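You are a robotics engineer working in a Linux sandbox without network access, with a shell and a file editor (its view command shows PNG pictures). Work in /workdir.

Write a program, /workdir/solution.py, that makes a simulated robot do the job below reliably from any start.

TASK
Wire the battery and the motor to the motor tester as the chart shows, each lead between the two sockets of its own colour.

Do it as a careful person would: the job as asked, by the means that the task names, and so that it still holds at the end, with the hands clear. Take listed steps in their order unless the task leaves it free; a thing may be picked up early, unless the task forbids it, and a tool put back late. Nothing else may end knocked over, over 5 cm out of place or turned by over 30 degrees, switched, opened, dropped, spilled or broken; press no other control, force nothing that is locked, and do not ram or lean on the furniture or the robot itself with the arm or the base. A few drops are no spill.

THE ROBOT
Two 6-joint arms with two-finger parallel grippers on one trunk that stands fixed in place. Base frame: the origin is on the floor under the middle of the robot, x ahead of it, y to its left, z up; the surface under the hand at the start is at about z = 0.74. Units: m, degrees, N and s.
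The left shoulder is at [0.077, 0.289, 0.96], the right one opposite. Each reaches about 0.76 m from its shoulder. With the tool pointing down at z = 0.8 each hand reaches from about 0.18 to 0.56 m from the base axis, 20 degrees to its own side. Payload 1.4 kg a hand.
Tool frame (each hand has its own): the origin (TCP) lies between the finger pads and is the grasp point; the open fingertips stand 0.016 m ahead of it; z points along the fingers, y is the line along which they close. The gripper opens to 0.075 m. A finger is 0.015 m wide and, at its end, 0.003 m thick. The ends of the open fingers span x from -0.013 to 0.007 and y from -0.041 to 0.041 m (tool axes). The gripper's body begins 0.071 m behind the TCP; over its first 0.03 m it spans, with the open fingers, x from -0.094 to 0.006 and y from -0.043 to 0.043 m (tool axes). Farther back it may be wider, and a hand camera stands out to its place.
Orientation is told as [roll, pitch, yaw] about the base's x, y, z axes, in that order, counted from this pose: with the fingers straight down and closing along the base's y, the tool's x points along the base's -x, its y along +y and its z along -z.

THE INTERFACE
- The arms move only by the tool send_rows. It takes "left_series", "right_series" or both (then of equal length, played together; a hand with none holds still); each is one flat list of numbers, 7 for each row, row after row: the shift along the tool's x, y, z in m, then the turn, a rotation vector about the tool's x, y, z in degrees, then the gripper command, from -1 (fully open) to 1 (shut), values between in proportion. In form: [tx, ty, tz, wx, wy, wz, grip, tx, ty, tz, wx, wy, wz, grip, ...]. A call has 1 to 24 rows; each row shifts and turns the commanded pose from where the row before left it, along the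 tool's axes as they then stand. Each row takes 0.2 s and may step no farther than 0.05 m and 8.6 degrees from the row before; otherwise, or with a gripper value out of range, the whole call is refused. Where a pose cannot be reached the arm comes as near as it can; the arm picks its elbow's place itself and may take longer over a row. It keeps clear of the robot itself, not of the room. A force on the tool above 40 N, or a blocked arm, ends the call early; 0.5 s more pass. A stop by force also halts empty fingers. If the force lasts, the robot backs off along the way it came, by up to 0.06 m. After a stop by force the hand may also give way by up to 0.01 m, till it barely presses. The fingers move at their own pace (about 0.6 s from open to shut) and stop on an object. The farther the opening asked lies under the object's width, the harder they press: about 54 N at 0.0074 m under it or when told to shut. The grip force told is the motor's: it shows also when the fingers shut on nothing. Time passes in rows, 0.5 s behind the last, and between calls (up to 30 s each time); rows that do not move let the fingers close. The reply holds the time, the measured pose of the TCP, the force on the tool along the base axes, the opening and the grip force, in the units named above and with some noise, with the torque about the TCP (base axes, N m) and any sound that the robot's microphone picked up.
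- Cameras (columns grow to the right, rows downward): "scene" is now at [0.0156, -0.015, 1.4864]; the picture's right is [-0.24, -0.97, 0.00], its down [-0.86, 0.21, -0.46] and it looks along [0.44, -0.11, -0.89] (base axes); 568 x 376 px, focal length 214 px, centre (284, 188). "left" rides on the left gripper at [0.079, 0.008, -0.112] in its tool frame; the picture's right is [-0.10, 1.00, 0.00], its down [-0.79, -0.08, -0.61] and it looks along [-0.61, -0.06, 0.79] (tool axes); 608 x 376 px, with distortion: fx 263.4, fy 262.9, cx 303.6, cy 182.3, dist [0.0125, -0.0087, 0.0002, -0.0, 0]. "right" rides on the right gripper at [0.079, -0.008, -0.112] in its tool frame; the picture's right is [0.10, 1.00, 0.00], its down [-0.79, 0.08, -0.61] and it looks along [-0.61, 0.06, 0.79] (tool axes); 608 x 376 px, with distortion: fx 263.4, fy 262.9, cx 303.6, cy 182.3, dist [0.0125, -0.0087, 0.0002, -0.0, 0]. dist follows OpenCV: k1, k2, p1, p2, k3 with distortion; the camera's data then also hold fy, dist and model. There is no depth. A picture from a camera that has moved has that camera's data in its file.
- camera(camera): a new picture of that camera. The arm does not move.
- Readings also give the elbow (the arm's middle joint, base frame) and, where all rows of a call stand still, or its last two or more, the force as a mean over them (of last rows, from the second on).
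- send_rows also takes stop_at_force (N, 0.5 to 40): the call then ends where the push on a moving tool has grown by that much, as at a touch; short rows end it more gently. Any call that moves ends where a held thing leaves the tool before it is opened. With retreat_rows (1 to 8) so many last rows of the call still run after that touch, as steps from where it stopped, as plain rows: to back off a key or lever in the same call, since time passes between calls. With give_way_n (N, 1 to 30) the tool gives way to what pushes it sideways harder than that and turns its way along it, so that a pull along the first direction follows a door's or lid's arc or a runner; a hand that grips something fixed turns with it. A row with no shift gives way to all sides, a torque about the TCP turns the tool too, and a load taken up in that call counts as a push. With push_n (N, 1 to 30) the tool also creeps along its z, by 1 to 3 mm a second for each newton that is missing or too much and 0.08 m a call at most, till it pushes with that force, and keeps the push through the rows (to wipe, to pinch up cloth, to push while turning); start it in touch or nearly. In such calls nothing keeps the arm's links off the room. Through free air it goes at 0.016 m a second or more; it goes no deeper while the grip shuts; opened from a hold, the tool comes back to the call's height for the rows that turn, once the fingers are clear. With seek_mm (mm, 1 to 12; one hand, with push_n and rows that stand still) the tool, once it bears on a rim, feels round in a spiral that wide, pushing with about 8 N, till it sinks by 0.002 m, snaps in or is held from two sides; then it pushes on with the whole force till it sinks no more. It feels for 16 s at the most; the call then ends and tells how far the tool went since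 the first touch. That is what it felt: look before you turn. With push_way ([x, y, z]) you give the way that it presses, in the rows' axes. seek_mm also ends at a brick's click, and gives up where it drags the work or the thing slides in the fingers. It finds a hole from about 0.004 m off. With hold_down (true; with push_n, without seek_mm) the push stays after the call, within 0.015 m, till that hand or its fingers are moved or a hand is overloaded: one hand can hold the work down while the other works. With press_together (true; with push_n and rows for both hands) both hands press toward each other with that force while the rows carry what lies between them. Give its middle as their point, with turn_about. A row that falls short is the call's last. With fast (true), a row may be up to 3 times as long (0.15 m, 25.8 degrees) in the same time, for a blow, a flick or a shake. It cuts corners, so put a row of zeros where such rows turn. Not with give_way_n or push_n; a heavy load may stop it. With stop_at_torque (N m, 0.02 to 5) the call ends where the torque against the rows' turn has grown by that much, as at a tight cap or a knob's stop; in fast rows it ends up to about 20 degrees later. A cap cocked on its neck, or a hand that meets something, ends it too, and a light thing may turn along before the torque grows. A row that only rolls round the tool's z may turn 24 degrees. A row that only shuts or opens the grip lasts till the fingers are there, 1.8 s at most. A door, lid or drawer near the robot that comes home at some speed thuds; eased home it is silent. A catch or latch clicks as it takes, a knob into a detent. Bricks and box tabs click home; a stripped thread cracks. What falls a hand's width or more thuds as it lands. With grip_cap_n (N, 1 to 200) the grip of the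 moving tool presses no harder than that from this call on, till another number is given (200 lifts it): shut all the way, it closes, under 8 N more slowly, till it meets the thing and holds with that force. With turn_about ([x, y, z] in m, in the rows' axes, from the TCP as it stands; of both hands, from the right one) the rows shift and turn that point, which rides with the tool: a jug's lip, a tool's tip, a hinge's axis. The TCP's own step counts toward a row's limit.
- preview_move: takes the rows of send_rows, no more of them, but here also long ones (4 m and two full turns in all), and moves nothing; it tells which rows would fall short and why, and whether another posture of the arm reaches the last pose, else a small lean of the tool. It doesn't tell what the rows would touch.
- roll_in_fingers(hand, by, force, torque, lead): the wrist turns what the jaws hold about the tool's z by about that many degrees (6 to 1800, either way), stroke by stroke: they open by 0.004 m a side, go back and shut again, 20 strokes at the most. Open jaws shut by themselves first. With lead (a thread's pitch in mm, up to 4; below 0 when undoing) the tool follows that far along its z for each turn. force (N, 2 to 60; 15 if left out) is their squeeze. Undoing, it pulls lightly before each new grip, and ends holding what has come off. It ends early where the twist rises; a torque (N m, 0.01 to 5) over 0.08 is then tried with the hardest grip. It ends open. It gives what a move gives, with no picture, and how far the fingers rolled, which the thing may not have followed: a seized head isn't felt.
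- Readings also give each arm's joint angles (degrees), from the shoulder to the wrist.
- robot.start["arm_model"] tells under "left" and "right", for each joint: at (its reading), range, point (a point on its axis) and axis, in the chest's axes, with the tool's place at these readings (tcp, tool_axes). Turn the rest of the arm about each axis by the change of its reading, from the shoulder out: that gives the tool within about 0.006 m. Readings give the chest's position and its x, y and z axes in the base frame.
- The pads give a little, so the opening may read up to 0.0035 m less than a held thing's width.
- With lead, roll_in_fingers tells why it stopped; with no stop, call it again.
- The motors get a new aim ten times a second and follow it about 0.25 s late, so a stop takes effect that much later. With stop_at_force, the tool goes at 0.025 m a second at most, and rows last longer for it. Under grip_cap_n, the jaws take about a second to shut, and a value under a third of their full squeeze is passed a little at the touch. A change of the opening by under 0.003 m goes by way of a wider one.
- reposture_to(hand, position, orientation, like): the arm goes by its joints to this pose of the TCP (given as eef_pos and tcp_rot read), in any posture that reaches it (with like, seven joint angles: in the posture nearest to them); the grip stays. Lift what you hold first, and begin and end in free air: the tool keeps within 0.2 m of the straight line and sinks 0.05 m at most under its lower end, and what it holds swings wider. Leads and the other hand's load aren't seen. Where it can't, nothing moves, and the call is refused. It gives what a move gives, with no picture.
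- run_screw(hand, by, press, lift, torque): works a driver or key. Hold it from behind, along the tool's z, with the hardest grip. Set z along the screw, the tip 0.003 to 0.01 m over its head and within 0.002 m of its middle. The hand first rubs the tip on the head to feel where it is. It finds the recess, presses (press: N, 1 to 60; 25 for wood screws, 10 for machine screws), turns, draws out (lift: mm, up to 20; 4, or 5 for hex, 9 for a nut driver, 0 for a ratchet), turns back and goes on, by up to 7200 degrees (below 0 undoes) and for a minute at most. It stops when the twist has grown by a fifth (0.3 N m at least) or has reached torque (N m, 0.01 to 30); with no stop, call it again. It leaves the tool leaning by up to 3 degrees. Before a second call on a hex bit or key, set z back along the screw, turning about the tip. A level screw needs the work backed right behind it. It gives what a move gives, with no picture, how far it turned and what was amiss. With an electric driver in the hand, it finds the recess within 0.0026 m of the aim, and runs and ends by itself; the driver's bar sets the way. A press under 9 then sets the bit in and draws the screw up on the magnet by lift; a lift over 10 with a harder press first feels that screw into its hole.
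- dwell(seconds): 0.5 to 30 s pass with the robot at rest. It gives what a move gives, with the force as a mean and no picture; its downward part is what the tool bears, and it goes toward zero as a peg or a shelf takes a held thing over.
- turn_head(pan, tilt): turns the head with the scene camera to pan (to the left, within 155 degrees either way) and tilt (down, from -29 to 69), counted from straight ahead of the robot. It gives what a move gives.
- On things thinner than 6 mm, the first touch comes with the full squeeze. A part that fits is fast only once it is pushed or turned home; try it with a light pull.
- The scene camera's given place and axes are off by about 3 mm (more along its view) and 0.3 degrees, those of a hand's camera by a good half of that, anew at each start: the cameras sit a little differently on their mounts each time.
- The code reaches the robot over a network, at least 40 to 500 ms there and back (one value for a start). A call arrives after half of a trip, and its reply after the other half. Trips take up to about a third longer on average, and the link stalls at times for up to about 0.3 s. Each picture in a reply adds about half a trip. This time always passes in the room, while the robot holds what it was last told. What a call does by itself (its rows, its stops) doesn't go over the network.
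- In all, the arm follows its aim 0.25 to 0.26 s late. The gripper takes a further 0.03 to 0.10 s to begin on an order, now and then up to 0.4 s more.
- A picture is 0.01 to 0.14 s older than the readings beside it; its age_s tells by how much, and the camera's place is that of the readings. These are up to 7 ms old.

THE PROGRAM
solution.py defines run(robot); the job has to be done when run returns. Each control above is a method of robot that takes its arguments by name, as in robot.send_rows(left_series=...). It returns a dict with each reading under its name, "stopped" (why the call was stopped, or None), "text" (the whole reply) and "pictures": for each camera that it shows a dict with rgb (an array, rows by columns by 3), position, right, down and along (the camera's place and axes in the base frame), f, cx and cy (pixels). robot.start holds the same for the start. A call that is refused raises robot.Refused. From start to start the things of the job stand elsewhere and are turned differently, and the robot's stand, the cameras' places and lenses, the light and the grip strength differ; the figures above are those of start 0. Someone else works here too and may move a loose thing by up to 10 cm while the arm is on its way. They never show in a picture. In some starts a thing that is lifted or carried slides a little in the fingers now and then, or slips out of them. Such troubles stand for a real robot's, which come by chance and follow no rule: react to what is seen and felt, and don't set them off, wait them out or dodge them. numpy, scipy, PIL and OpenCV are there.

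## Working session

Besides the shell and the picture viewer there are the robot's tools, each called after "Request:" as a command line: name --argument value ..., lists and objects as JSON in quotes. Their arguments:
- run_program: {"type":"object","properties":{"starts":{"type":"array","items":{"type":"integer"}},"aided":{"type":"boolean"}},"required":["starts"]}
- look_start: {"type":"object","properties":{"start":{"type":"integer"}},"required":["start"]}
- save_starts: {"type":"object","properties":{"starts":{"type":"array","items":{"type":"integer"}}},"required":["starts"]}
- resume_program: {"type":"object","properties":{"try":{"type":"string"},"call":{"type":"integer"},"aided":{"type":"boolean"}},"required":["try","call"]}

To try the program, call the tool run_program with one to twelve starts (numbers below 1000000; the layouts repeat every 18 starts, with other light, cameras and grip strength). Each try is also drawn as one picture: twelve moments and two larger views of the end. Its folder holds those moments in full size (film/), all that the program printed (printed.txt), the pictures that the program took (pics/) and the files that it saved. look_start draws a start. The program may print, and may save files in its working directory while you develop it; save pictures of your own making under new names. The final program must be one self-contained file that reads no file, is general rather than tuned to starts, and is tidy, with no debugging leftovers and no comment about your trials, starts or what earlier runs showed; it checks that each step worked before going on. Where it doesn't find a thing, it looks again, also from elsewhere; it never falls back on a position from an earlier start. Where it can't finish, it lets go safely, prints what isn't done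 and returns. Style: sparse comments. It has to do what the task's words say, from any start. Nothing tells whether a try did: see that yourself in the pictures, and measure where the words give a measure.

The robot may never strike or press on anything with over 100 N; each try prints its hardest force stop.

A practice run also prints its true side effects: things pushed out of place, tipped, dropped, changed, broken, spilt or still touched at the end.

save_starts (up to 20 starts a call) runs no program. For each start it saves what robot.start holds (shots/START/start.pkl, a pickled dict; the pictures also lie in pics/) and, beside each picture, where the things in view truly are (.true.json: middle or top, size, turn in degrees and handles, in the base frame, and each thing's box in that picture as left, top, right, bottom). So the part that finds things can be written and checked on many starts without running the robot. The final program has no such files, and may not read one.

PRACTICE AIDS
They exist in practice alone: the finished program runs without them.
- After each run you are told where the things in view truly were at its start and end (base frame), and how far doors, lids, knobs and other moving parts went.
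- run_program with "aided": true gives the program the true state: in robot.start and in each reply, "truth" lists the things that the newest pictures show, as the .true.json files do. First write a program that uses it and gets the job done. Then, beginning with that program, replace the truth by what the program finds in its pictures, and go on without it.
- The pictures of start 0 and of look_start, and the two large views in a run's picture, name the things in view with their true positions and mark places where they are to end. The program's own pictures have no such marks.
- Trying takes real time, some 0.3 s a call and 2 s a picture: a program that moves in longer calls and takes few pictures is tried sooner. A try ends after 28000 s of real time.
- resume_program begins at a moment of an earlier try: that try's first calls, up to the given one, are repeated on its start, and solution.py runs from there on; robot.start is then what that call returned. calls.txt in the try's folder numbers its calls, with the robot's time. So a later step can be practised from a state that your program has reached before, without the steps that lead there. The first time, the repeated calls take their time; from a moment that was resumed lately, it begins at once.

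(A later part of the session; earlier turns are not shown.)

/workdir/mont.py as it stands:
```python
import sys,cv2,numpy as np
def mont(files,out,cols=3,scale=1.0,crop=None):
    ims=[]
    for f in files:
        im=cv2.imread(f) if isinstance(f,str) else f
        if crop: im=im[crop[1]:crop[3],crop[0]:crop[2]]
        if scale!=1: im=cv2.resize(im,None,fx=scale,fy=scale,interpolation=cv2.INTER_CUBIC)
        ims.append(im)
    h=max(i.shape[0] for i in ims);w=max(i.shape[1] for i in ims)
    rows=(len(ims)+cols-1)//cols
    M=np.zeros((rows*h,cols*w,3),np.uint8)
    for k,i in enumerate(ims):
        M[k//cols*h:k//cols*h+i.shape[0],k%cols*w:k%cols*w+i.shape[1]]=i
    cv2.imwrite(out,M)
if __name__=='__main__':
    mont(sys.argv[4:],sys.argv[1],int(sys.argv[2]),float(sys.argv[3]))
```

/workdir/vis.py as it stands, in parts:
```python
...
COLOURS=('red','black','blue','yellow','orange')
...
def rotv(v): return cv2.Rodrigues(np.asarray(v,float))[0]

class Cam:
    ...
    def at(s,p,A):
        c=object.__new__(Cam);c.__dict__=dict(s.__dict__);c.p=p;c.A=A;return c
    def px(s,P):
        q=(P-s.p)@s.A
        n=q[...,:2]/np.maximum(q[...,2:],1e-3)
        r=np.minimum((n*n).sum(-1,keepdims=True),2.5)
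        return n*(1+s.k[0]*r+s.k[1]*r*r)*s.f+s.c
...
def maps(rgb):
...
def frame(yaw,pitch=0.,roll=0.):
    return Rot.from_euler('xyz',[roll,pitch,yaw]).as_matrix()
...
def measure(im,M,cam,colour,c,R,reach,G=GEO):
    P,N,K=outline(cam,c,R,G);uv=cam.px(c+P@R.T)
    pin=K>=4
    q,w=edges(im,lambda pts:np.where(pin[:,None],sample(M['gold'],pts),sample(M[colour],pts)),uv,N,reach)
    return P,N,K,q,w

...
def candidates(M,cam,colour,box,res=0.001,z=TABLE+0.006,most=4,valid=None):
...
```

Request:
run_program --starts '[0,11]' --aided true

```text
start 0: the program ran to its end; ended at 237 s after 177 calls; force stops 0; side effects: none; picture: runs/004_start0/film.png
truly, at the start (base frame, m): black lead middle [0.349, 0.218, 0.743]; black plug middle [0.438, 0.244, 0.746], turned -89.0 degrees; black plug middle [0.439, 0.196, 0.746], turned -89.0 degrees; orange lead middle [0.321, 0.086, 0.743]; orange plug middle [0.412, 0.064, 0.746], turned -118.0 degrees; orange plug middle [0.389, 0.022, 0.746], turned -118.0 degrees; red lead middle [0.356, -0.057, 0.743]; red plug middle [0.444, -0.027, 0.746], turned -86.0 degrees; red plug middle [0.447, -0.074, 0.746], turned -86.0 degrees; blue lead middle [0.301, -0.125, 0.743]; blue plug middle [0.393, -0.114, 0.746], turned -98.0 degrees; blue plug middle [0.386, -0.162, 0.746], turned -98.0 degrees; yellow lead middle [0.295, -0.308, 0.743]; yellow plug middle [0.36, -0.242, 0.746], turned -59.0 degrees; yellow plug middle [0.385, -0.284, 0.746], turned -59.0 degrees; brown card tray left inner wall middle [0.363, -0.386, 0.741], turned to 0.0 degrees (shut 90.0, open 0.0)
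truly, at the end (base frame, m): black lead middle [0.349, 0.218, 0.743]; black plug middle [0.439, 0.196, 0.746], turned -89.0 degrees; orange lead middle [0.321, 0.086, 0.743]; orange plug middle [0.412, 0.064, 0.746], turned -118.0 degrees; orange plug middle [0.389, 0.022, 0.746], turned -118.0 degrees; red lead middle [0.356, -0.057, 0.743]; red plug middle [0.444, -0.027, 0.746], turned -86.0 degrees; red plug middle [0.447, -0.074, 0.746], turned -86.0 degrees; blue lead middle [0.301, -0.125, 0.743]; blue plug middle [0.393, -0.114, 0.746], turned -98.0 degrees; blue plug middle [0.386, -0.162, 0.746], turned -98.0 degrees; yellow lead middle [0.295, -0.308, 0.743]; yellow plug middle [0.36, -0.242, 0.746], turned -59.0 degrees; yellow plug middle [0.385, -0.284, 0.746], turned -59.0 degrees; wiring chart middle [0.703, -0.032, 0.873], turned -85.0 degrees; brown card tray left inner wall middle [0.363, -0.386, 0.741], turned to 0.0 degrees (shut 90.0, open 0.0)
truly, parts that move: brown card tray left inner wall turns from 90 (shut) to 0 (open) degrees: 0 at the start, 0 to 0 on the way, 0 at the end
0.0358, 0.8736] [0.9, -10.2, 3.2] F [-1.8, 1.1, 1.4] w 0.0749 0.0 None t 182.3 []
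left cmd [0.3954 0.0953 0.8026] [ -0.9 -17.   -1.4] got [0.411, 0.1126, 0.7838] [0.5, -23.8, -5.9] F [1.7, -0.7, -1.2] w 0.0749 0.0 None t 185.2 []
left cmd [ 0.3789 -0.0554  0.8562] [-1.8 -2.3  6.3] got [0.3768, -0.0356, 0.834] [-1.2, -9.9, 1.5] F [-2.0, 2.4, 0.2] w 0.0749 0.0 None t 187.9 []
left cmd [0.4303 0.0874 0.8602] [ -3.4  -2.6 -14.9] got [0.4386, 0.1041, 0.8436] [0.1, -8.8, -19.6] F [2.1, -0.7, 0.4] w 0.0749 0.2 None t 190.6 []
left cmd [0.3753 0.1519 0.854 ] [  4.4 -11.5   6.7] got [0.3891, 0.1685, 0.8344] [4.8, -18.2, 1.7] F [2.1, -1.6, 0.1] w 0.0749 0.0 None t 193.2 []
left cmd [ 0.3724 -0.0654  0.8675] [  1.1 -24.5  27.1] got [0.3672, -0.0486, 0.8434] [-1.5, -30.7, 23.6] F [-1.2, 3.0, -0.1] w 0.0749 0.0 None t 196.2 []
left cmd [0.3808 0.0252 0.8144] [  3.5 -20.3 -22. ] got [0.3898, 0.0431, 0.7926] [7.6, -26.0, -27.8] F [1.4, -1.6, -1.1] w 0.0749 0.1 None t 199.4 []
left cmd [ 0.3732 -0.0687  0.8192] [  0.6 -14.2  27.4] got [0.3752, -0.0519, 0.7955] [-1.7, -20.8, 23.4] F [-1.0, 3.3, 0.1] w 0.0749 0.0 None t 202.5 []
left cmd [0.4368 0.1053 0.8672] [  5.5   2.9 -28.6] got [0.447, 0.116, 0.8584] [10.0, -2.7, -32.8] F [-3.1, 1.5, 0.0] w 0.0749 0.0 None t 206.0 []
left cmd [0.3  0.3  0.95] [0. 0. 0.] got [0.3195, 0.32, 0.9262] [1.6, -7.0, -4.6] F [1.4, 0.0, 1.0] w 0.0749 0.0 None t 209.2 []
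left cmd [0.36 0.14 0.92] [ -0. -40. -90.] got [0.3658, 0.1578, 0.8996] [8.8, -38.2, -99.6] F [-0.7, 0.2, 0.6] w 0.0749 0.2 None t 213.2 []
right cmd [ 0.35 -0.02  0.87] [0. 0. 0.] got [0.3512, -0.0181, 0.8737] [0.6, 0.1, 0.5] F [-3.5, -2.0, 0.4] w 0.0748 0.2 None t 216.1 []
right cmd [ 0.35 -0.02  0.87] [0. 0. 0.] got [0.3514, -0.0186, 0.8729] [0.5, 0.3, 0.3] F [1.1, -0.2, 0.5] w 0.0379 0.1 None t 219.6 []
right cmd [ 0.35 -0.02  0.87] [0. 0. 0.] got [0.3517, -0.019, 0.8728] [0.2, 0.0, 0.5] F [-0.4, 0.1, 0.1] w 0.0192 0.1 None t 222.3 []
right cmd [ 0.35 -0.02  0.87] [0. 0. 0.] got [0.351, -0.0201, 0.8716] [0.1, 0.2, 0.3] F [1.6, 1.3, 0.3] w 0.0119 0.0 None t 224.9 []
right cmd [ 0.35 -0.02  0.87] [0. 0. 0.] got [0.3523, -0.0191, 0.8732] [0.2, 0.1, 0.3] F [-2.0, -2.0, -0.2] w 0.0001 41.9 None t 227.7 []
right cmd [ 0.35 -0.02  0.87] [ 0.  0. 90.] got [0.3493, -0.0212, 0.8695] [0.2, 0.4, 89.8] F [2.5, 2.6, -0.2] w 0.0001 41.5 None t 232.8 []
right cmd [ 0.35 -0.02  0.87] [ 0.  0. 90.] got [0.3504, -0.0204, 0.8712] [0.1, 0.0, 90.0] F [-0.8, -1.3, 0.2] w 0.075 0.0 None t 235.8 []

start 11: the program ran to its end; ended at 153 s after 177 calls; force stops 0; side effects: none; picture: runs/004_start11/film.png
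truly, at the start (base frame, m): black lead middle [0.332, 0.356, 0.743]; black plug middle [0.423, 0.34, 0.746], turned -115.0 degrees; black plug middle [0.403, 0.296, 0.746], turned -115.0 degrees; orange lead middle [0.281, 0.177, 0.743]; orange plug middle [0.367, 0.213, 0.746], turned -82.0 degrees; orange plug middle [0.374, 0.165, 0.746], turned -82.0 degrees; red lead middle [0.325, 0.114, 0.743]; red plug middle [0.417, 0.121, 0.746], turned -100.0 degrees; red plug middle [0.408, 0.074, 0.746], turned -100.0 degrees; blue lead middle [0.348, 0.018, 0.743]; blue plug middle [0.439, 0.031, 0.746], turned -97.0 degrees; blue plug middle [0.434, -0.017, 0.746], turned -97.0 degrees; yellow lead middle [0.31, -0.138, 0.743]; yellow plug middle [0.388, -0.089, 0.746], turned -72.0 degrees; yellow plug middle [0.403, -0.134, 0.746], turned -72.0 degrees; brown card tray front wall middle [0.272, -0.42, 0.741], turned to 0.0 degrees (shut 90.0, open 0.0)
truly, at the end (base frame, m): black lead middle [0.332, 0.356, 0.743]; black plug middle [0.423, 0.34, 0.746], turned -115.0 degrees; black plug middle [0.403, 0.296, 0.746], turned -115.0 degrees; orange lead middle [0.281, 0.177, 0.743]; orange plug middle [0.367, 0.213, 0.746], turned -82.0 degrees; orange plug middle [0.374, 0.165, 0.746], turned -82.0 degrees; red lead middle [0.325, 0.114, 0.743]; red plug middle [0.417, 0.121, 0.746], turned -100.0 degrees; red plug middle [0.408, 0.074, 0.746], turned -100.0 degrees; blue lead middle [0.348, 0.018, 0.743]; blue plug middle [0.439, 0.031, 0.746], turned -97.0 degrees; blue plug middle [0.434, -0.017, 0.746], turned -97.0 degrees; yellow lead middle [0.31, -0.138, 0.743]; yellow plug middle [0.388, -0.089, 0.746], turned -72.0 degrees; yellow plug middle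 [0.403, -0.134, 0.746], turned -72.0 degrees; brown card tray left inner wall middle [0.363, -0.236, 0.741], turned to 0.0 degrees (shut 90.0, open 0.0)
truly, parts that move: brown card tray front wall turns from 90 (shut) to 0 (open) degrees: 0 at the start, 0 to 0 on the way, 0 at the end; brown card tray left inner wall turns from 90 (shut) to 0 (open) degrees: 0 at the start, 0 to 0 on the way, 0 at the end
0928, 0.885] [1.8, -2.1, 7.4] F [-1.4, 1.0, -0.9] w 0.0752 0.0 None t 116.2 []
left cmd [0.3954 0.233  0.8026] [ -0.9 -17.   -1.4] got [0.3936, 0.2331, 0.8036] [-0.5, -16.6, -1.2] F [2.4, -1.3, -1.8] w 0.0752 0.1 None t 118.0 []
left cmd [0.3789 0.0823 0.8562] [-1.8 -2.3  6.3] got [0.3802, 0.0838, 0.8568] [-1.8, -2.6, 6.1] F [-2.8, 1.2, 0.8] w 0.0752 0.0 None t 119.8 []
left cmd [0.4303 0.2251 0.8602] [ -3.4  -2.6 -14.9] got [0.4305, 0.2245, 0.8618] [-3.1, -2.6, -14.6] F [-0.7, -0.2, -0.2] w 0.0752 0.1 None t 121.4 []
left cmd [0.3753 0.2896 0.854 ] [  4.4 -11.5   6.7] got [0.3755, 0.2892, 0.8529] [4.2, -11.0, 6.3] F [1.6, -0.4, 0.2] w 0.0752 0.0 None t 123.0 []
left cmd [0.3724 0.0723 0.8675] [  1.1 -24.5  27.1] got [0.3732, 0.0706, 0.8692] [0.8, -24.1, 26.8] F [-1.5, 1.9, -0.1] w 0.0752 0.0 None t 125.0 []
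left cmd [0.3808 0.1629 0.8144] [  3.5 -20.3 -22. ] got [0.3803, 0.1631, 0.8135] [3.5, -20.2, -21.7] F [1.1, -0.5, -0.4] w 0.0752 0.1 None t 127.3 []
left cmd [0.3732 0.069  0.8192] [  0.6 -14.2  27.4] got [0.3738, 0.0682, 0.8202] [0.6, -14.0, 26.9] F [-2.0, 2.3, -0.1] w 0.0752 0.0 None t 129.5 []
left cmd [0.4368 0.243  0.8672] [  5.5   2.9 -28.6] got [0.4363, 0.2425, 0.8694] [5.7, 2.6, -28.4] F [-0.5, -0.4, 0.6] w 0.0752 0.0 None t 132.1 []
left cmd [0.3  0.3  0.95] [0. 0. 0.] got [0.3018, 0.3007, 0.951] [0.3, -0.2, -0.6] F [2.5, -0.8, -0.3] w 0.0752 0.0 None t 133.9 []
left cmd [0.36 0.14 0.92] [ -0. -40. -90.] got [0.36, 0.1409, 0.9212] [-0.1, -39.7, -89.7] F [-2.3, 0.8, -1.4] w 0.0752 0.0 None t 137.5 []
right cmd [ 0.35 -0.02  0.87] [0. 0. 0.] got [0.3694, -0.0885, 0.8514] [9.0, -2.9, 8.7] F [-1.4, -0.9, 1.3] w 0.075 0.1 None t 139.9 []
right cmd [ 0.35 -0.02  0.87] [0. 0. 0.] got [0.3697, -0.0885, 0.8514] [8.8, -3.0, 8.6] F [-2.1, -1.1, -0.8] w 0.0381 0.1 None t 141.9 []
right cmd [ 0.35 -0.02  0.87] [0. 0. 0.] got [0.3693, -0.0894, 0.8515] [8.8, -3.0, 8.5] F [1.3, 0.1, 0.5] w 0.0189 0.0 None t 143.7 []
right cmd [ 0.35 -0.02  0.87] [0. 0. 0.] got [0.3703, -0.0887, 0.8517] [8.9, -3.1, 8.5] F [-2.4, -0.2, -0.5] w 0.0121 0.1 None t 145.5 []
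right cmd [ 0.35 -0.02  0.87] [0. 0. 0.] got [0.3713, -0.0884, 0.8513] [8.8, -2.9, 8.5] F [-1.3, -0.5, -0.1] w 0.0 38.0 None t 147.3 []
right cmd [ 0.35 -0.02  0.87] [ 0.  0. 90.] got [0.3705, -0.0892, 0.8498] [-2.5, -8.7, 98.1] F [2.3, 1.7, 0.3] w 0.0 38.8 None t 150.9 []
right cmd [ 0.35 -0.02  0.87] [ 0.  0. 90.] got [0.371, -0.0888, 0.851] [-2.6, -8.8, 98.5] F [-0.9, -0.6, 0.0] w 0.0748 0.0 None t 153.1 []
```

```bash
cd /workdir; python3 - <<'E'
import pickle,numpy as np
for run,h in(('004_start0','left'),('004_start11','right')):
    L=pickle.load(open(f'runs/{run}/log.pkl','rb'))
    prev=None
    for i,r in enumerate(L):
        if h in r['pictures']:
            e=np.array(r['move'][h+'_eef_pos'])-r['cmd'][0]
            if np.linalg.norm(e)>0.006:
                print(run,i,e,r['cmd'][0]);print(r['move']['text']);print(r['move'].keys());break
E
grep -n "^right" runs/004_start11/printed.txt | sed -n 26,48p | cut -c1-150
```

```text
004_start0 57 [-0.00113181  0.0084989  -0.01130445] [ 0.43993181 -0.0442989   0.88490445]
time_s: 182.3
left_eef_pos: [0.4388, -0.0358, 0.8736]
left_tcp_rot: [0.9, -10.2, 3.2]
left_force: [-1.8, 1.1, 1.4]
left_moment: [0.01, -0.04, -0.02]
left_grip_width: 0.0749
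left_gripper_force: 0.0
left_joint angles: [40.7, 67.5, 0.0, 23.0, 82.7, 97.7, 43.5]
left_elbow: [0.2598, 0.1321, 1.0609]
left hand out of reach, approached as far as the arm can: row 4 (row 4: the arm can't take that pose from this posture; short by 0.004 m and 2.0 degrees)
right_eef_pos: [0.2816, -0.3298, 0.9698]
right_tcp_rot: [-0.2, 0.0, 0.0]
right_force: [0.7, -0.2, -0.2]
right_moment: [0.01, -0.03, -0.02]
right_grip_width: 0.0748
right_gripper_force: 0.0
right_joint angles: [-6.2, -1.0, 0.0, 107.9, 73.1, 90.2, -6.2]
right_elbow: [0.0744, -0.303, 1.2248]
left joints allow a turn about the tool's z of: [0.0, -70.0]
chest position: [-0.0002, -0.0001, 0.96]
chest axes: [[1.0, 0.0, 0.0], [0.0, 1.0, 0.0], [0.0, 0.0, 1.0]]
head pan, tilt: [-13.7, 62.8]
dict_keys(['stopped', 'text', 'time_s', 'left_eef_pos', 'left_tcp_rot', 'left_force', 'left_moment', 'left_grip_width', 'left_gripper_force', 'left_joint angles', 'left_elbow', 'left hand out of reach, approached as far as the arm can', 'right_eef_pos', 'right_tcp_rot', 'right_force', 'right_moment', 'right_grip_width', 'right_gripper_force', 'right_joint angles', 'right_elbow', "left joints allow a turn about the tool's z of", 'chest position', 'chest axes', 'head pan, tilt', 'truth', 'pictures'])
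004_start11 13 [-0.00142751  0.00442983 -0.01331596] [ 0.40582751 -0.08612983  0.81441596]
time_s: 31.3
left_eef_pos: [0.279, 0.3307, 0.9707]
left_tcp_rot: [0.1, 0.3, 0.1]
left_force: [0.0, -0.2, 0.0]
left_moment: [0.03, 0.03, 0.0]
left_grip_width: 0.0752
left_gripper_force: 0.0
left_joint angles: [-6.6, -1.2, 0.0, 108.0, 73.6, 90.2, -6.5]
left_elbow: [0.0737, 0.3027, 1.2246]
right_eef_pos: [0.4044, -0.0817, 0.8011]
right_tcp_rot: [12.5, -18.8, -6.7]
right_force: [2.0, 0.9, -1.4]
right_moment: [0.0, -0.01, -0.03]
right_grip_width: 0.075
right_gripper_force: 0.0
right_joint angles: [29.1, 29.1, 0.0, 112.0, 16.4, 90.5, 33.6]
right_elbow: [0.1893, -0.2277, 1.192]
right joints allow a turn about the tool's z of: [80.0, -160.0]
chest position: [-0.0001, -0.0001, 0.96]
chest axes: [[1.0, 0.0, 0.0], [0.0, 1.0, 0.0], [0.0, 0.0, 1.0]]
head pan, tilt: [23.2, 65.0]
dict_keys(['stopped', 'text', 'time_s', 'left_eef_pos', 'left_tcp_rot', 'left_force', 'left_moment', 'left_grip_width', 'left_gripper_force', 'left_joint angles', 'left_elbow', 'right_eef_pos', 'right_tcp_rot', 'right_force', 'right_moment', 'right_grip_width', 'right_gripper_force', 'right_joint angles', 'right_elbow', "right joints allow a turn about the tool's z of", 'chest position', 'chest axes', 'head pan, tilt', 'truth', 'pictures'])
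27:right cmd [ 0.4058 -0.0861  0.8144] [  7.2 -19.1  -4.6] got [0.4044, -0.0817, 0.8011] [12.5, -18.8, -6.7] F [2.0, 0.9, -1.4] w 0.075 0.0 None t 31.
28:right cmd [0.4279 0.0654 0.855 ] [-7.6 -3.6  2.3] got [0.4235, 0.0469, 0.8477] [-0.6, -5.7, 1.5] F [-0.6, -0.1, 0.2] w 0.075 0.1 None t 33.1 []
29:right cmd [ 0.3931 -0.0408  0.8303] [ -0.7 -25.3  -5.8] got [0.3866, -0.0563, 0.8081] [6.7, -26.2, -9.2] F [1.0, 2.0, -1.3] w 0.075 0.0 None t 34.9
30:right cmd [0.3842 0.1066 0.875 ] [ -3.5 -13.   28.8] got [0.379, 0.0844, 0.8742] [1.6, -18.5, 26.3] F [-3.0, -4.3, -0.2] w 0.075 0.1 None t 36.9 []
31:right cmd [ 0.4373 -0.0229  0.8541] [ -3.6 -24.4  28.2] got [0.4335, -0.0414, 0.834] [2.0, -29.1, 24.8] F [2.0, 1.0, -1.1] w 0.075 0.0 None t 38.5 
32:right cmd [0.4061 0.1476 0.8623] [ 4.4 -8.5 25. ] got [0.4032, 0.1249, 0.8662] [9.5, -14.3, 23.7] F [-1.1, -1.9, -0.3] w 0.075 0.1 None t 40.4 []
33:right cmd [0.3728 0.032  0.8459] [-7.  -7.6 21.2] got [0.3674, 0.0118, 0.8316] [-1.4, -11.7, 19.9] F [2.3, 2.0, -0.9] w 0.075 0.1 None t 42.0 []
34:right cmd [0.4115 0.1072 0.884 ] [  0.2 -12.1  15.2] got [0.4073, 0.081, 0.8826] [6.3, -16.6, 13.4] F [-2.0, -3.6, 0.0] w 0.075 0.1 None t 43.4 []
35:right cmd [ 0.3804 -0.0495  0.8683] [  4.6 -23.3  18.1] got [0.3742, -0.0723, 0.845] [10.7, -27.5, 14.5] F [2.7, 0.7, -1.0] w 0.075 0.1 None t 45.2
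36:right cmd [0.3834 0.1572 0.8855] [ 5.8  0.7 -1.7] got [0.3798, 0.1239, 0.8807] [12.3, -2.8, -1.3] F [-1.4, -0.1, -0.4] w 0.075 0.1 None t 47.2 []
37:right cmd [0.3892 0.178  0.8646] [  3.5  -0.8 -13.1] got [0.3807, 0.1291, 0.8797] [12.7, -2.8, -4.3] F [-0.5, -2.3, 0.4] w 0.075 0.1 None t 48.2 []
38:right cmd [0.3851 0.001  0.8805] [  7.4 -24.7  -1.1] got [0.4008, -0.0479, 0.8668] [16.6, -27.9, 3.1] F [1.7, 1.7, -0.6] w 0.075 0.0 None t 50.1 []
39:right cmd [0.4326 0.0616 0.859 ] [-7.6 -6.4 25.1] got [0.4396, 0.0237, 0.861] [-1.1, -13.7, 32.3] F [-2.7, -2.8, -0.7] w 0.075 0.1 None t 51.9 []
40:right cmd [ 0.4279 -0.0679  0.866 ] [ -4.1  -3.1 -17.3] got [0.4534, -0.1067, 0.8454] [4.7, -4.0, -8.6] F [2.7, 0.7, 0.1] w 0.075 0.1 None t 54.1 [
41:right cmd [0.4282 0.1624 0.8825] [ -5.4 -16.9 -11. ] got [0.4178, 0.1001, 0.8908] [3.9, -17.3, -5.1] F [-0.6, -1.4, 0.4] w 0.075 0.1 None t 56.2 []
42:right cmd [0.4184 0.13   0.8396] [ -7.9 -20.8  -4.7] got [0.4171, 0.0749, 0.8457] [1.9, -22.3, 0.0] F [2.2, 3.2, -0.8] w 0.075 0.1 None t 57.5 []
43:right cmd [0.3774 0.0027 0.838 ] [ 3.6 -7.1 -4.1] got [0.3955, -0.0555, 0.8205] [12.2, -8.9, 2.7] F [1.4, 1.7, -0.9] w 0.075 0.1 None t 59.1 []
44:right cmd [0.4307 0.003  0.881 ] [ -2.5 -11.  -18.2] got [0.4472, -0.0549, 0.8687] [7.1, -11.0, -11.1] F [-4.0, -1.6, -0.7] w 0.075 0.0 None t 60.5
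45:right cmd [0.4397 0.1119 0.8257] [ -6.8 -21.   15.8] got [0.4405, 0.0595, 0.833] [1.9, -25.7, 20.4] F [-2.2, -1.9, 0.2] w 0.075 0.2 None t 62.4 []
46:right cmd [0.4189 0.144  0.8376] [-1.3 -6.7 -2.6] got [0.4178, 0.0871, 0.8479] [7.7, -9.5, 4.8] F [-3.7, -2.9, 0.8] w 0.075 0.0 None t 64.1 []
47:right cmd [ 0.3  -0.3   0.95] [0. 0. 0.] got [0.3602, -0.3813, 0.8853] [8.4, -2.8, 8.0] F [-2.6, 1.7, 0.0] w 0.075 0.1 None t 67.3 []
48:right cmd [ 0.28 -0.33  0.97] [0. 0. 0.] got [0.3444, -0.4158, 0.8978] [8.7, -2.6, 8.0] F [-0.2, 0.3, -0.8] w 0.075 0.1 None t 68.3 []
96:right cmd [ 0.35 -0.02  0.87] [0. 0. 0.] got [0.3694, -0.0885, 0.8514] [9.0, -2.9, 8.7] F [-1.4, -0.9, 1.3] w 0.075 0.1 None t 139.9 []
```

```bash
cd /workdir; cat > study1.py <<'E'
from vis import *
import vis,pickle,sys
np.set_printoptions(precision=2,suppress=True,linewidth=200)
def truth_plugs(L):
    T={}
    for r in L:
        for t in r['truth']:
            if 'plug' in t['name']:T[tuple(t['centre'])]=(t['name'].split()[0],np.array(t['centre']),np.radians(t['yaw']+90))
    return list(T.values())
def solve(p,T):
    cam0=Cam(p);im,M=maps(p['rgb']);pairs=[]
    for col in COLOURS:
        mine=[t for t in T if t[0]==col];c=np.mean([t[1] for t in mine],0)
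        for sc,c,yaw in candidates(M,cam0,col,(c[0]-.06,c[0]+.06,c[1]-.07,c[1]+.07),most=3):
            if sc<0.7:continue
            for t in mine:
                if np.cos(yaw-t[2])>0.95 and np.linalg.norm(c-t[1])<0.035:pairs.append((cam0.px(c),t,c-t[1]))
    if len(pairs)<3:return None
    mk=lambda x:cam0.at(cam0.p+x[3:],rotv(x[:3])@cam0.A)
    best=None
    for seed in pairs:
        use=[q for q in pairs if np.linalg.norm(q[2]-seed[2])<0.02]
        if best is None or len(use)>len(best):best=use
    if len(best)<3:return None
    P=np.array([q[1][1] for q in best]);U=np.array([q[0] for q in best])
    x=least_squares(lambda x:np.r_[(mk(x).px(P)-U).ravel(),x[:3]/0.06,x[3:]/0.01],np.zeros(6),loss='soft_l1',x_scale=0.01).x
    for reach in(4,3,2):
        cam=mk(x);obs=[]
        for k,(col,c,yaw) in enumerate(T):
            u=cam.px(c)
            if not(10<u[0]<598 and 10<u[1]<366):continue
            Pp,N,K,q,w=measure(im,M,cam,col,c,frame(yaw),reach)
            if w.mean()>0.65:obs.append((k,Pp,N,K,q,w))
        if len(obs)<3:return None
        f=lambda x:np.concatenate([w*((mk(x).px(T[k][1]+Pp@frame(T[k][2]).T)-q)*N).sum(1) for k,Pp,N,K,q,w in obs]+[x[:3]/0.1,x[3:]/0.02])
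        x=least_squares(f,x,loss='cauchy',f_scale=0.7,x_scale=0.01).x
    return x,obs
for run in sys.argv[1:]:
    L=pickle.load(open(f'runs/{run}/log.pkl','rb'));T=truth_plugs(L);out=[]
    for i,r in enumerate(L):
        h,p=list(r['pictures'].items())[0]
        s=solve(p,T)
        if s:out.append((i,h,s[0],s[1]))
    pickle.dump((T,out),open(f'v/{run}_obs.pkl','wb'))
    E={}
    for i,h,x,obs in out:
        cam=Cam(L[i]['pictures'][h]);cam=cam.at(cam.p+x[3:],rotv(x[:3])@cam.A)
        for k,P,N,K,q,w in obs:
            e=((q-cam.px(T[k][1]+P@frame(T[k][2]).T))*N).sum(1)*((T[k][1]-cam.p)@cam.A[:,2])/263*1e3
            for kk in range(6):E.setdefault((h,T[k][0],kk),[]).extend(e[(K==kk)&(w>0.8)])
    print(run,len(out))
    for h in('left','right'):
        for col in COLOURS:print(h,col,np.array([np.median(E.get((h,col,kk),[0])) for kk in range(6)]))
E
(python3 study1.py 004_start0 > v/s0.txt 2>&1 & python3 study1.py 004_start11 > v/s11.txt 2>&1; wait); cat v/s0.txt v/s11.txt
python3 - <<'E'
from mont import *
import glob
f=sorted(glob.glob('runs/004_start0/pics/*.png'))[-9:]
mont([cv2.rotate(cv2.imread(x),cv2.ROTATE_180) for x in f],'v/a.png',3,1.0)
E
```

```text
004_start0 70
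left red [-0.23 -0.15 -0.33 -0.69 -0.23 -0.4 ]
left black [-0.24 -0.16 -0.76 -0.4  -0.57 -0.1 ]
left blue [-0.07  0.01 -0.77 -0.55 -0.35 -0.04]
left yellow [0. 0. 0. 0. 0. 0.]
left orange [-0.07 -0.14 -0.49 -0.59 -0.52 -0.24]
right red [-0.23 -0.21 -0.28 -0.78 -0.64 -0.11]
right black [-0.15 -0.09 -0.57 -0.45 -0.78 -0.15]
right blue [-0.21 -0.09 -0.29 -0.84 -0.83  0.03]
right yellow [-0.15 -0.67 -0.07 -0.87 -0.24 -0.34]
right orange [-0.3  -0.02 -0.84 -0.92 -0.87 -0.91]
004_start11 70
left red [-0.12 -0.14 -0.27 -0.7  -0.51  0.14]
left black [-0.14 -0.15 -0.42 -0.41 -0.73 -0.42]
left blue [ 0.01 -0.18 -0.14 -0.5  -0.36  0.02]
left yellow [ 0.21  0.07 -0.29 -0.51 -0.28 -0.3 ]
left orange [-0.12 -0.43 -0.18 -0.65 -0.45 -0.29]
right red [-0.2  -0.12 -0.42 -0.57 -0.68 -0.01]
right black [-0.19 -0.26 -0.71 -0.43 -0.51 -1.23]
right blue [-0.13 -0.17 -0.16 -0.71 -0.88  0.02]
right yellow [-0.12 -0.21 -0.46 -0.84 -0.68 -0.08]
right orange [-0.08 -0.23 -0.5  -0.95 -0.74 -0.38]
```

View /workdir/v/a.png

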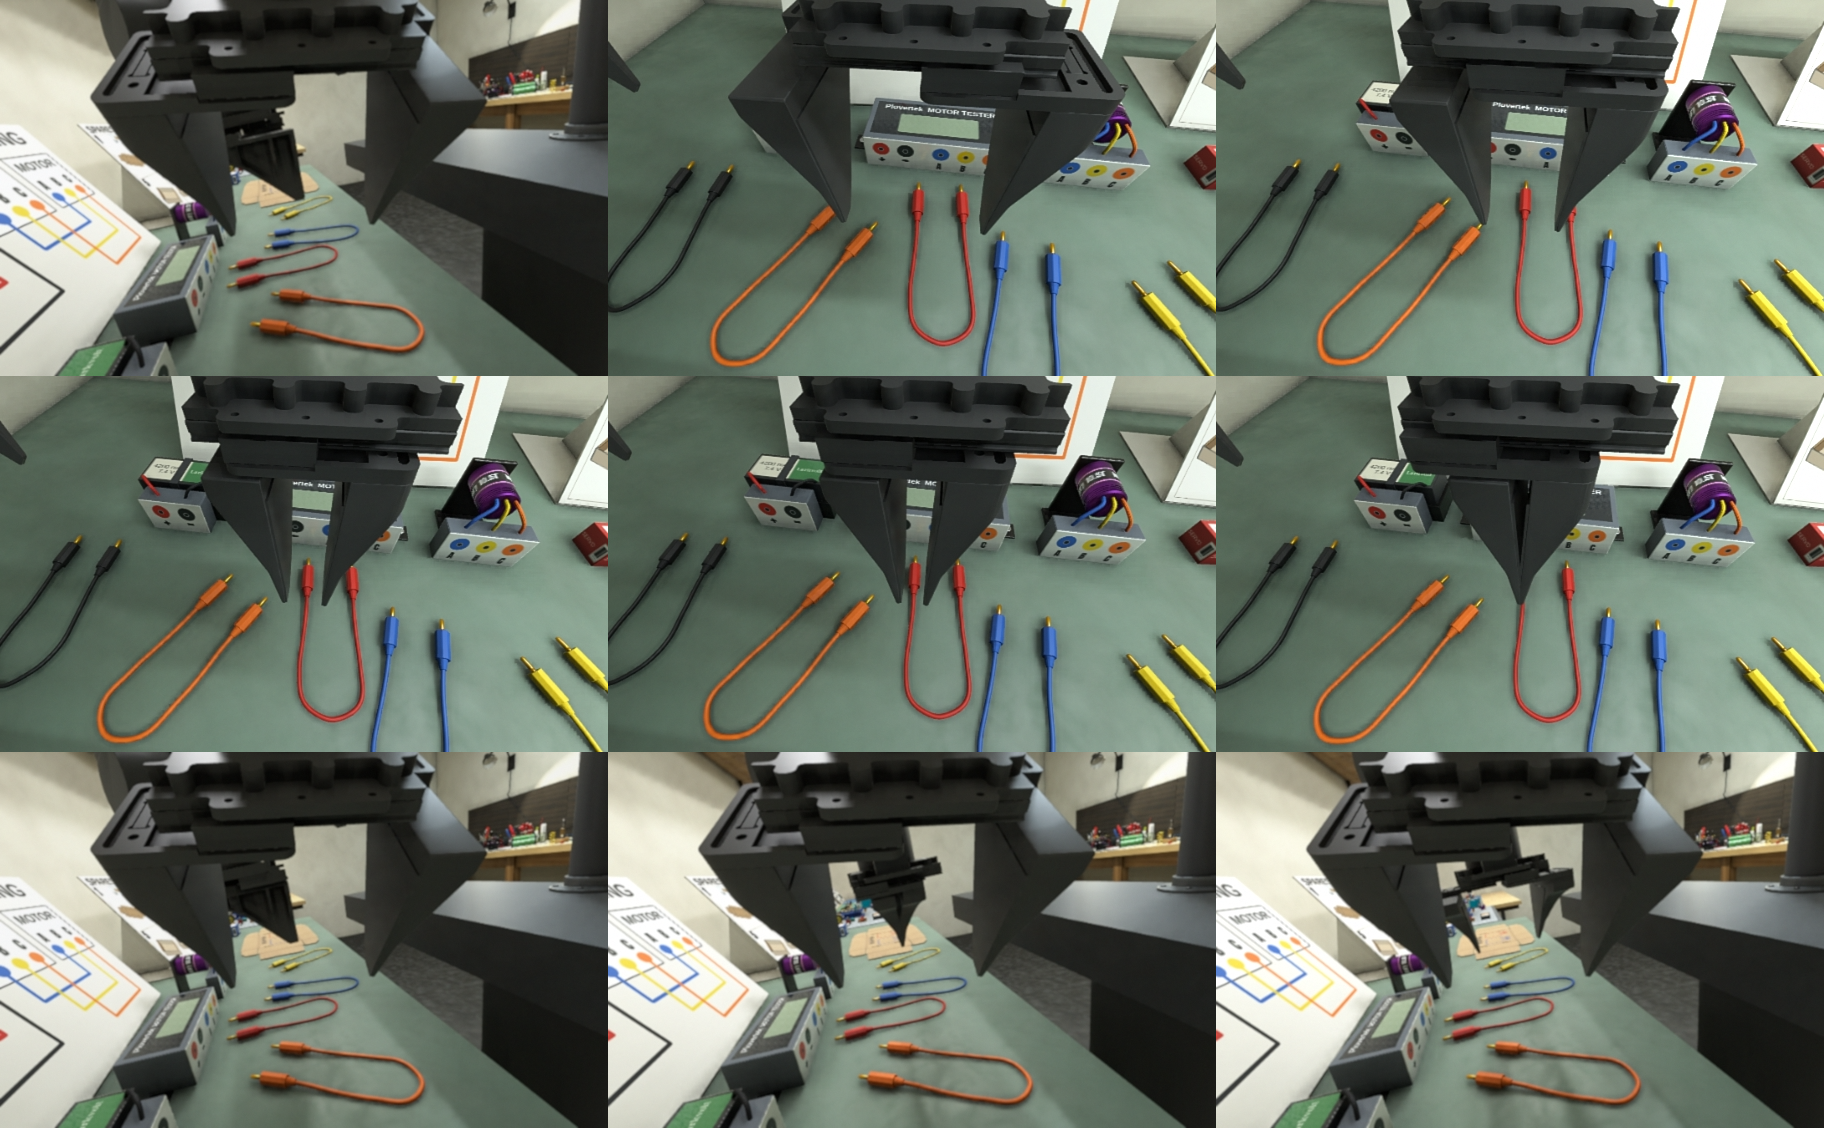

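```bash
cd /workdir; cat > study2.py <<'E'
from vis import *
import pickle,sys
np.set_printoptions(precision=1,suppress=True,linewidth=200)
R0=np.diag([-1.,1.,-1.])
def rpy(r,p,y): return Rot.from_euler('xyz',[r,p,y],degrees=True).as_matrix()@R0
for run in sys.argv[1:]:
    L=pickle.load(open(f'runs/{run}/log.pkl','rb'));T,out=pickle.load(open(f'v/{run}_obs.pkl','rb'))
    for i,h,x,obs in out:
        cam=Cam(L[i]['pictures'][h]);m=L[i]['move'];tcp=np.array(m[h+'_eef_pos'])
        d=cam.p+x[3:]+rotv(x[:3])@(tcp-cam.p)-tcp
        print(i,h[0],len(obs),'rot',np.degrees(x[:3]),'tcp',d*1e3,'  at',(tcp*100).round().astype(int),np.round(m[h+'_tcp_rot']).astype(int))
E
python3 study2.py 004_start0 | sed -n '1,33p;39,66p'; python3 study2.py 004_start11 | sed -n '1,13p;34,48p'
```

```text
0 r 4 rot [-2.2  3.2  0.8] tcp [-1.2 -8.5 -3.5]   at [43 -8 86] [  0 -15   0]
1 r 4 rot [-2.2  3.1  0.6] tcp [-1.2 -9.4 -4.3]   at [43 -8 86] [  0 -14   0]
2 r 4 rot [-1.9  2.8  1. ] tcp [-2.  -7.9 -4.7]   at [43 -8 86] [  0 -15   0]
3 r 4 rot [-2.2  3.1  0.9] tcp [-1.9 -8.  -4.7]   at [43 -8 86] [  0 -14   0]
4 r 4 rot [-2.   2.7  0.7] tcp [-1.4 -9.7 -4.1]   at [43 -8 86] [  0 -15   0]
5 r 4 rot [-2.1  2.8  0.6] tcp [-1.4 -9.3 -4. ]   at [43 -8 86] [  0 -15   0]
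6 r 4 rot [-2.1  2.9  0.7] tcp [-1.7 -9.2 -4.7]   at [43 -8 86] [  0 -15   0]
7 r 4 rot [-2.1  2.8  0.7] tcp [-1.7 -9.  -4. ]   at [43 -8 86] [  0 -15   0]
8 r 4 rot [-2.2  2.9  0.8] tcp [-2.1 -8.2 -4.7]   at [43 -8 86] [  0 -15   0]
9 r 4 rot [-2.   3.   0.6] tcp [ -1.3 -10.2  -4.7]   at [43 -8 86] [  0 -14   0]
10 r 4 rot [-2.1  2.1  0.7] tcp [-3.5 -8.  -4.5]   at [43 -8 86] [  0 -16   0]
11 r 4 rot [-2.1  2.7  0.9] tcp [-2.6 -7.6 -4.1]   at [43 -8 86] [  0 -15   0]
12 r 4 rot [-2.1  2.8  0.7] tcp [-2.  -8.6 -4.5]   at [43 -8 86] [  0 -15   0]
13 r 5 rot [-0.6  2.7  1. ] tcp [-3.6 -3.7 -3. ]   at [ 41 -22  81] [  7 -19  -4]
14 r 5 rot [-1.3  3.   0.8] tcp [ 0.7 -8.7 -1.5]   at [43 -7 86] [-7 -4  3]
15 r 5 rot [-1.4  3.4  0.9] tcp [-3.2 -6.9 -5.2]   at [ 39 -18  83] [ -1 -25  -6]
16 r 6 rot [-2.4  2.4  1.2] tcp [  1.1 -12.6  -5.9]   at [38 -3 87] [ -4 -13  28]
17 r 7 rot [-1.2  3.1  1.2] tcp [-2.  -7.3 -6. ]   at [ 44 -16  85] [ -4 -24  28]
18 r 6 rot [-2.1  2.8  1.3] tcp [  2.5 -13.   -5.3]   at [41  1 86] [ 4 -9 26]
19 r 8 rot [-1.9  2.8  0.9] tcp [ -1.2 -10.3  -2.3]   at [ 37 -10  84] [-7 -7 21]
20 r 6 rot [-2.1  2.8  1. ] tcp [  1.5 -12.9  -5.1]   at [41 -3 88] [  0 -12  15]
21 r 8 rot [-0.9  2.8  1. ] tcp [-3.1 -6.  -5. ]   at [ 38 -19  87] [  4 -23  18]
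22 r 8 rot [-2.2  2.8  0.9] tcp [  2.3 -11.2  -2.7]   at [38  2 89] [ 6  0 -1]
23 r 8 rot [-2.3  2.9  0.8] tcp [  3.1 -13.3  -3.8]   at [39  4 87] [  4  -1 -13]
24 r 6 rot [-2.6  3.   0.6] tcp [-4.3 -6.2 -3.8]   at [ 39 -14  88] [  7 -24  -1]
25 r 6 rot [-1.5  3.2  0.9] tcp [  1.3 -11.3  -3.5]   at [44 -8 86] [-7 -7 25]
26 r 4 rot [-0.4  1.9  0.9] tcp [-4.6 -3.4  1.6]   at [ 43 -21  86] [ -4  -3 -17]
27 r 4 rot [-2.   2.5  1.3] tcp [  0.1 -14.3  -6.7]   at [43  2 88] [ -5 -17 -11]
28 r 4 rot [-2.1  2.6  1.3] tcp [  0.  -13.6  -7.2]   at [42 -1 84] [ -8 -20  -5]
29 r 7 rot [-1.2  2.7  0.8] tcp [-1.9 -8.1 -2. ]   at [ 38 -14  84] [ 3 -7 -4]
30 r 3 rot [-2.2  1.8  0.8] tcp [-5.7 -1.8 -2.2]   at [ 43 -14  88] [ -2 -11 -18]
31 r 5 rot [-2.3  3.   1.3] tcp [  1.5 -12.5  -7.2]   at [44 -2 83] [ -6 -21  15]
32 r 6 rot [-2.1  3.2  1.1] tcp [  1.4 -12.2  -3.8]   at [42  1 84] [-2 -7 -2]
38 l 6 rot [ 2.8  1.2 -0.8] tcp [ 2.8  5.1 -1.5]   at [43  0 86] [  0 -15   0]
39 l 6 rot [ 2.9  1.1 -0.8] tcp [ 2.5  5.6 -2.7]   at [43  0 86] [  0 -15   0]
40 l 5 rot [ 3.1  0.7 -0.7] tcp [ 1.6  4.7 -2.9]   at [43  0 86] [  0 -15   0]
41 l 5 rot [ 2.5  0.8 -0.7] tcp [ 3.   7.9 -1.3]   at [43  0 86] [ -1 -15   0]
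42 l 6 rot [ 2.8  1.2 -0.6] tcp [ 3.5  6.7 -2.4]   at [43  0 86] [  0 -14   0]
43 l 5 rot [ 2.6  0.9 -0.9] tcp [ 2.1  6.2 -1.3]   at [43  0 86] [  0 -16   0]
44 l 4 rot [ 2.8  0.8 -0.8] tcp [ 1.7  5.9 -1.9]   at [43  0 86] [  1 -15   0]
45 l 5 rot [ 2.5  0.8 -0.9] tcp [ 2.   6.5 -1.5]   at [43  0 86] [  0 -15   0]
46 l 7 rot [ 2.4  1.3 -0.5] tcp [1.6 5.1 0.1]   at [41 12 87] [ -2 -14  -8]
47 l 6 rot [ 2.7 -0.4 -1.1] tcp [ 2.2  8.9 -4.2]   at [38 -6 83] [ -3 -19   4]
49 l 6 rot [ 2.6  0.7 -0.4] tcp [ 3.   8.5 -3.6]   at [42  2 81] [  0 -22 -22]
50 l 8 rot [ 2.4  1.2 -0.6] tcp [2.4 6.1 0.2]   at [41 10 83] [  4 -12 -21]
51 l 5 rot [ 3.2  0.6 -0.4] tcp [ 4.4  6.8 -2.6]   at [44 -1 83] [  5 -26  14]
52 l 7 rot [ 3.   0.1 -0.6] tcp [ 4.2  8.  -2.3]   at [38 -1 82] [  5 -17  28]
53 l 5 rot [ 2.9  0.6 -0.4] tcp [ 1.6  4.6 -1.3]   at [41  8 85] [ -3 -16  27]
54 l 7 rot [ 2.1  1.3 -0.7] tcp [1.4 3.6 1.3]   at [39 16 88] [-2 -8 -7]
55 l 6 rot [ 2.4 -0.2 -0.9] tcp [3.7 5.9 0.2]   at [40  3 80] [  0   4 -13]
56 l 3 rot [4.3 0.5 0.4] tcp [ 0.8  6.4 -0.4]   at [42  1 82] [  6 -29 -12]
57 l 6 rot [ 4.  2. -1.] tcp [ -4.2  10.2 -10.6]   at [44 -4 87] [  1 -10   3]
58 l 6 rot [ 2.6  0.8 -0.2] tcp [ 1.1  5.9 -1.1]   at [41 11 78] [  0 -24  -6]
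59 l 7 rot [ 2.9 -0.2 -0.8] tcp [ 2.3  7.2 -2.3]   at [38 -4 83] [ -1 -10   2]
60 l 6 rot [ 2.4  1.  -0.6] tcp [1.6 5.7 0.1]   at [44 10 84] [  0  -9 -20]
61 l 5 rot [ 2.2  0.8 -0.7] tcp [-0.4  3.3  0.6]   at [39 17 83] [  5 -18   2]
62 l 7 rot [ 3.3 -0.3 -0.7] tcp [ 3.9  7.6 -3.3]   at [37 -5 84] [ -2 -31  24]
63 l 4 rot [ 2.6 -0.6 -0.5] tcp [ 1.8  7.5 -3.2]   at [39  4 79] [  8 -26 -28]
64 l 7 rot [ 2.9 -0.2 -0.7] tcp [ 4.1  9.4 -2.9]   at [38 -5 80] [ -2 -21  23]
65 l 6 rot [ 2.3  1.1 -0.7] tcp [2.2 4.9 2.8]   at [45 12 86] [ 10  -3 -33]
67 r 10 rot [-2.   2.2  0.9] tcp [  0.9 -10.4  -2.5]   at [35 -2 87] [1 0 0]
0 r 4 rot [-2.5 -1.   5.1] tcp [-3.1 -1.  -6.5]   at [43  6 86] [  0 -15   0]
1 r 4 rot [-2.3 -1.3  4.9] tcp [-1.9 -2.2 -6.5]   at [43  6 86] [  0 -15   0]
2 r 4 rot [-2.2 -0.4  5.3] tcp [-2.  -1.6 -6.5]   at [43  6 86] [  0 -15   0]
3 r 4 rot [-1.9 -1.7  5.2] tcp [-0.3  1.4 -2.7]   at [43  6 86] [  0 -15   0]
4 r 4 rot [-2.3 -1.2  4.9] tcp [-1.7 -3.1 -6.6]   at [43  6 86] [  0 -15   0]
5 r 4 rot [-2.4 -0.9  5.1] tcp [-2.  -2.6 -7.3]   at [43  6 86] [  0 -15   0]
6 r 4 rot [-2.5 -1.   5. ] tcp [-2.3 -2.  -6.8]   at [43  6 86] [  0 -15   0]
7 r 4 rot [-2.4 -0.9  5. ] tcp [-1.5 -2.4 -6.5]   at [43  6 86] [  0 -15   0]
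8 r 3 rot [-2.2 -1.6  5. ] tcp [ 0.8  2.  -3.2]   at [43  6 86] [  5 -15  -2]
9 r 4 rot [-2.  -2.1  4.9] tcp [ 1.1  0.4 -2.9]   at [43  6 86] [  5 -15  -1]
10 r 4 rot [-2.5 -1.5  5.1] tcp [-3.  -1.5 -6.9]   at [43  6 86] [  5 -16  -2]
11 r 4 rot [-2.5 -1.6  5.2] tcp [-3.4 -1.5 -6.9]   at [43  6 86] [  6 -15  -1]
12 r 4 rot [-2.5 -1.4  5.1] tcp [-3.  -2.  -7.6]   at [43  6 86] [  5 -15  -2]
35 l 4 rot [ 3.2  3.2 -0.5] tcp [-2.5  7.5 -1.1]   at [43 14 86] [  0 -15   0]
36 l 4 rot [ 3.3  2.7 -0.4] tcp [-3.   8.7 -0.5]   at [43 14 86] [  0 -15   0]
37 l 4 rot [ 3.2  3.  -0.5] tcp [-3.   8.4 -1.5]   at [43 14 86] [  0 -15   0]
38 l 4 rot [ 3.2  3.  -0.4] tcp [-2.4  8.9 -1. ]   at [43 14 86] [  0 -15   0]
39 l 4 rot [ 3.3  3.  -0.5] tcp [-2.6  8.6 -1.9]   at [43 14 86] [  0 -15   0]
40 l 4 rot [ 3.4  2.9 -0.5] tcp [-3.1  8.4 -1.6]   at [43 14 86] [  0 -15   0]
41 l 4 rot [ 3.2  2.8 -0.4] tcp [-3.1  8.9 -0.6]   at [43 14 86] [  0 -15   0]
42 l 4 rot [ 3.2  3.1 -0.4] tcp [-2.3  9.2 -1.7]   at [43 14 86] [  0 -15   0]
43 l 4 rot [ 3.3  2.8 -0.6] tcp [-3.1  7.7 -1. ]   at [43 14 86] [  0 -16   0]
44 l 4 rot [ 3.3  3.1 -0.6] tcp [-2.7  7.9 -1.2]   at [43 14 86] [  0 -15   0]
45 l 4 rot [ 3.3  3.2 -0.5] tcp [-2.7  8.  -1.8]   at [43 14 86] [  0 -15  -1]
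46 l 7 rot [ 1.7  3.9 -0.9] tcp [-2.2  2.3 -1.6]   at [41 26 87] [ -2 -14  -8]
47 l 8 rot [ 3.8  3.6 -1.1] tcp [ 3.3 13.1 -4.5]   at [38  8 83] [ -3 -18   4]
49 l 7 rot [ 3.1  4.1 -0.7] tcp [ 1.5  9.4 -4.5]   at [42 16 81] [  0 -22 -22]
50 l 8 rot [ 1.9  3.8 -0.9] tcp [-0.9  4.5 -1. ]   at [40 24 83] [  4 -12 -21]
```

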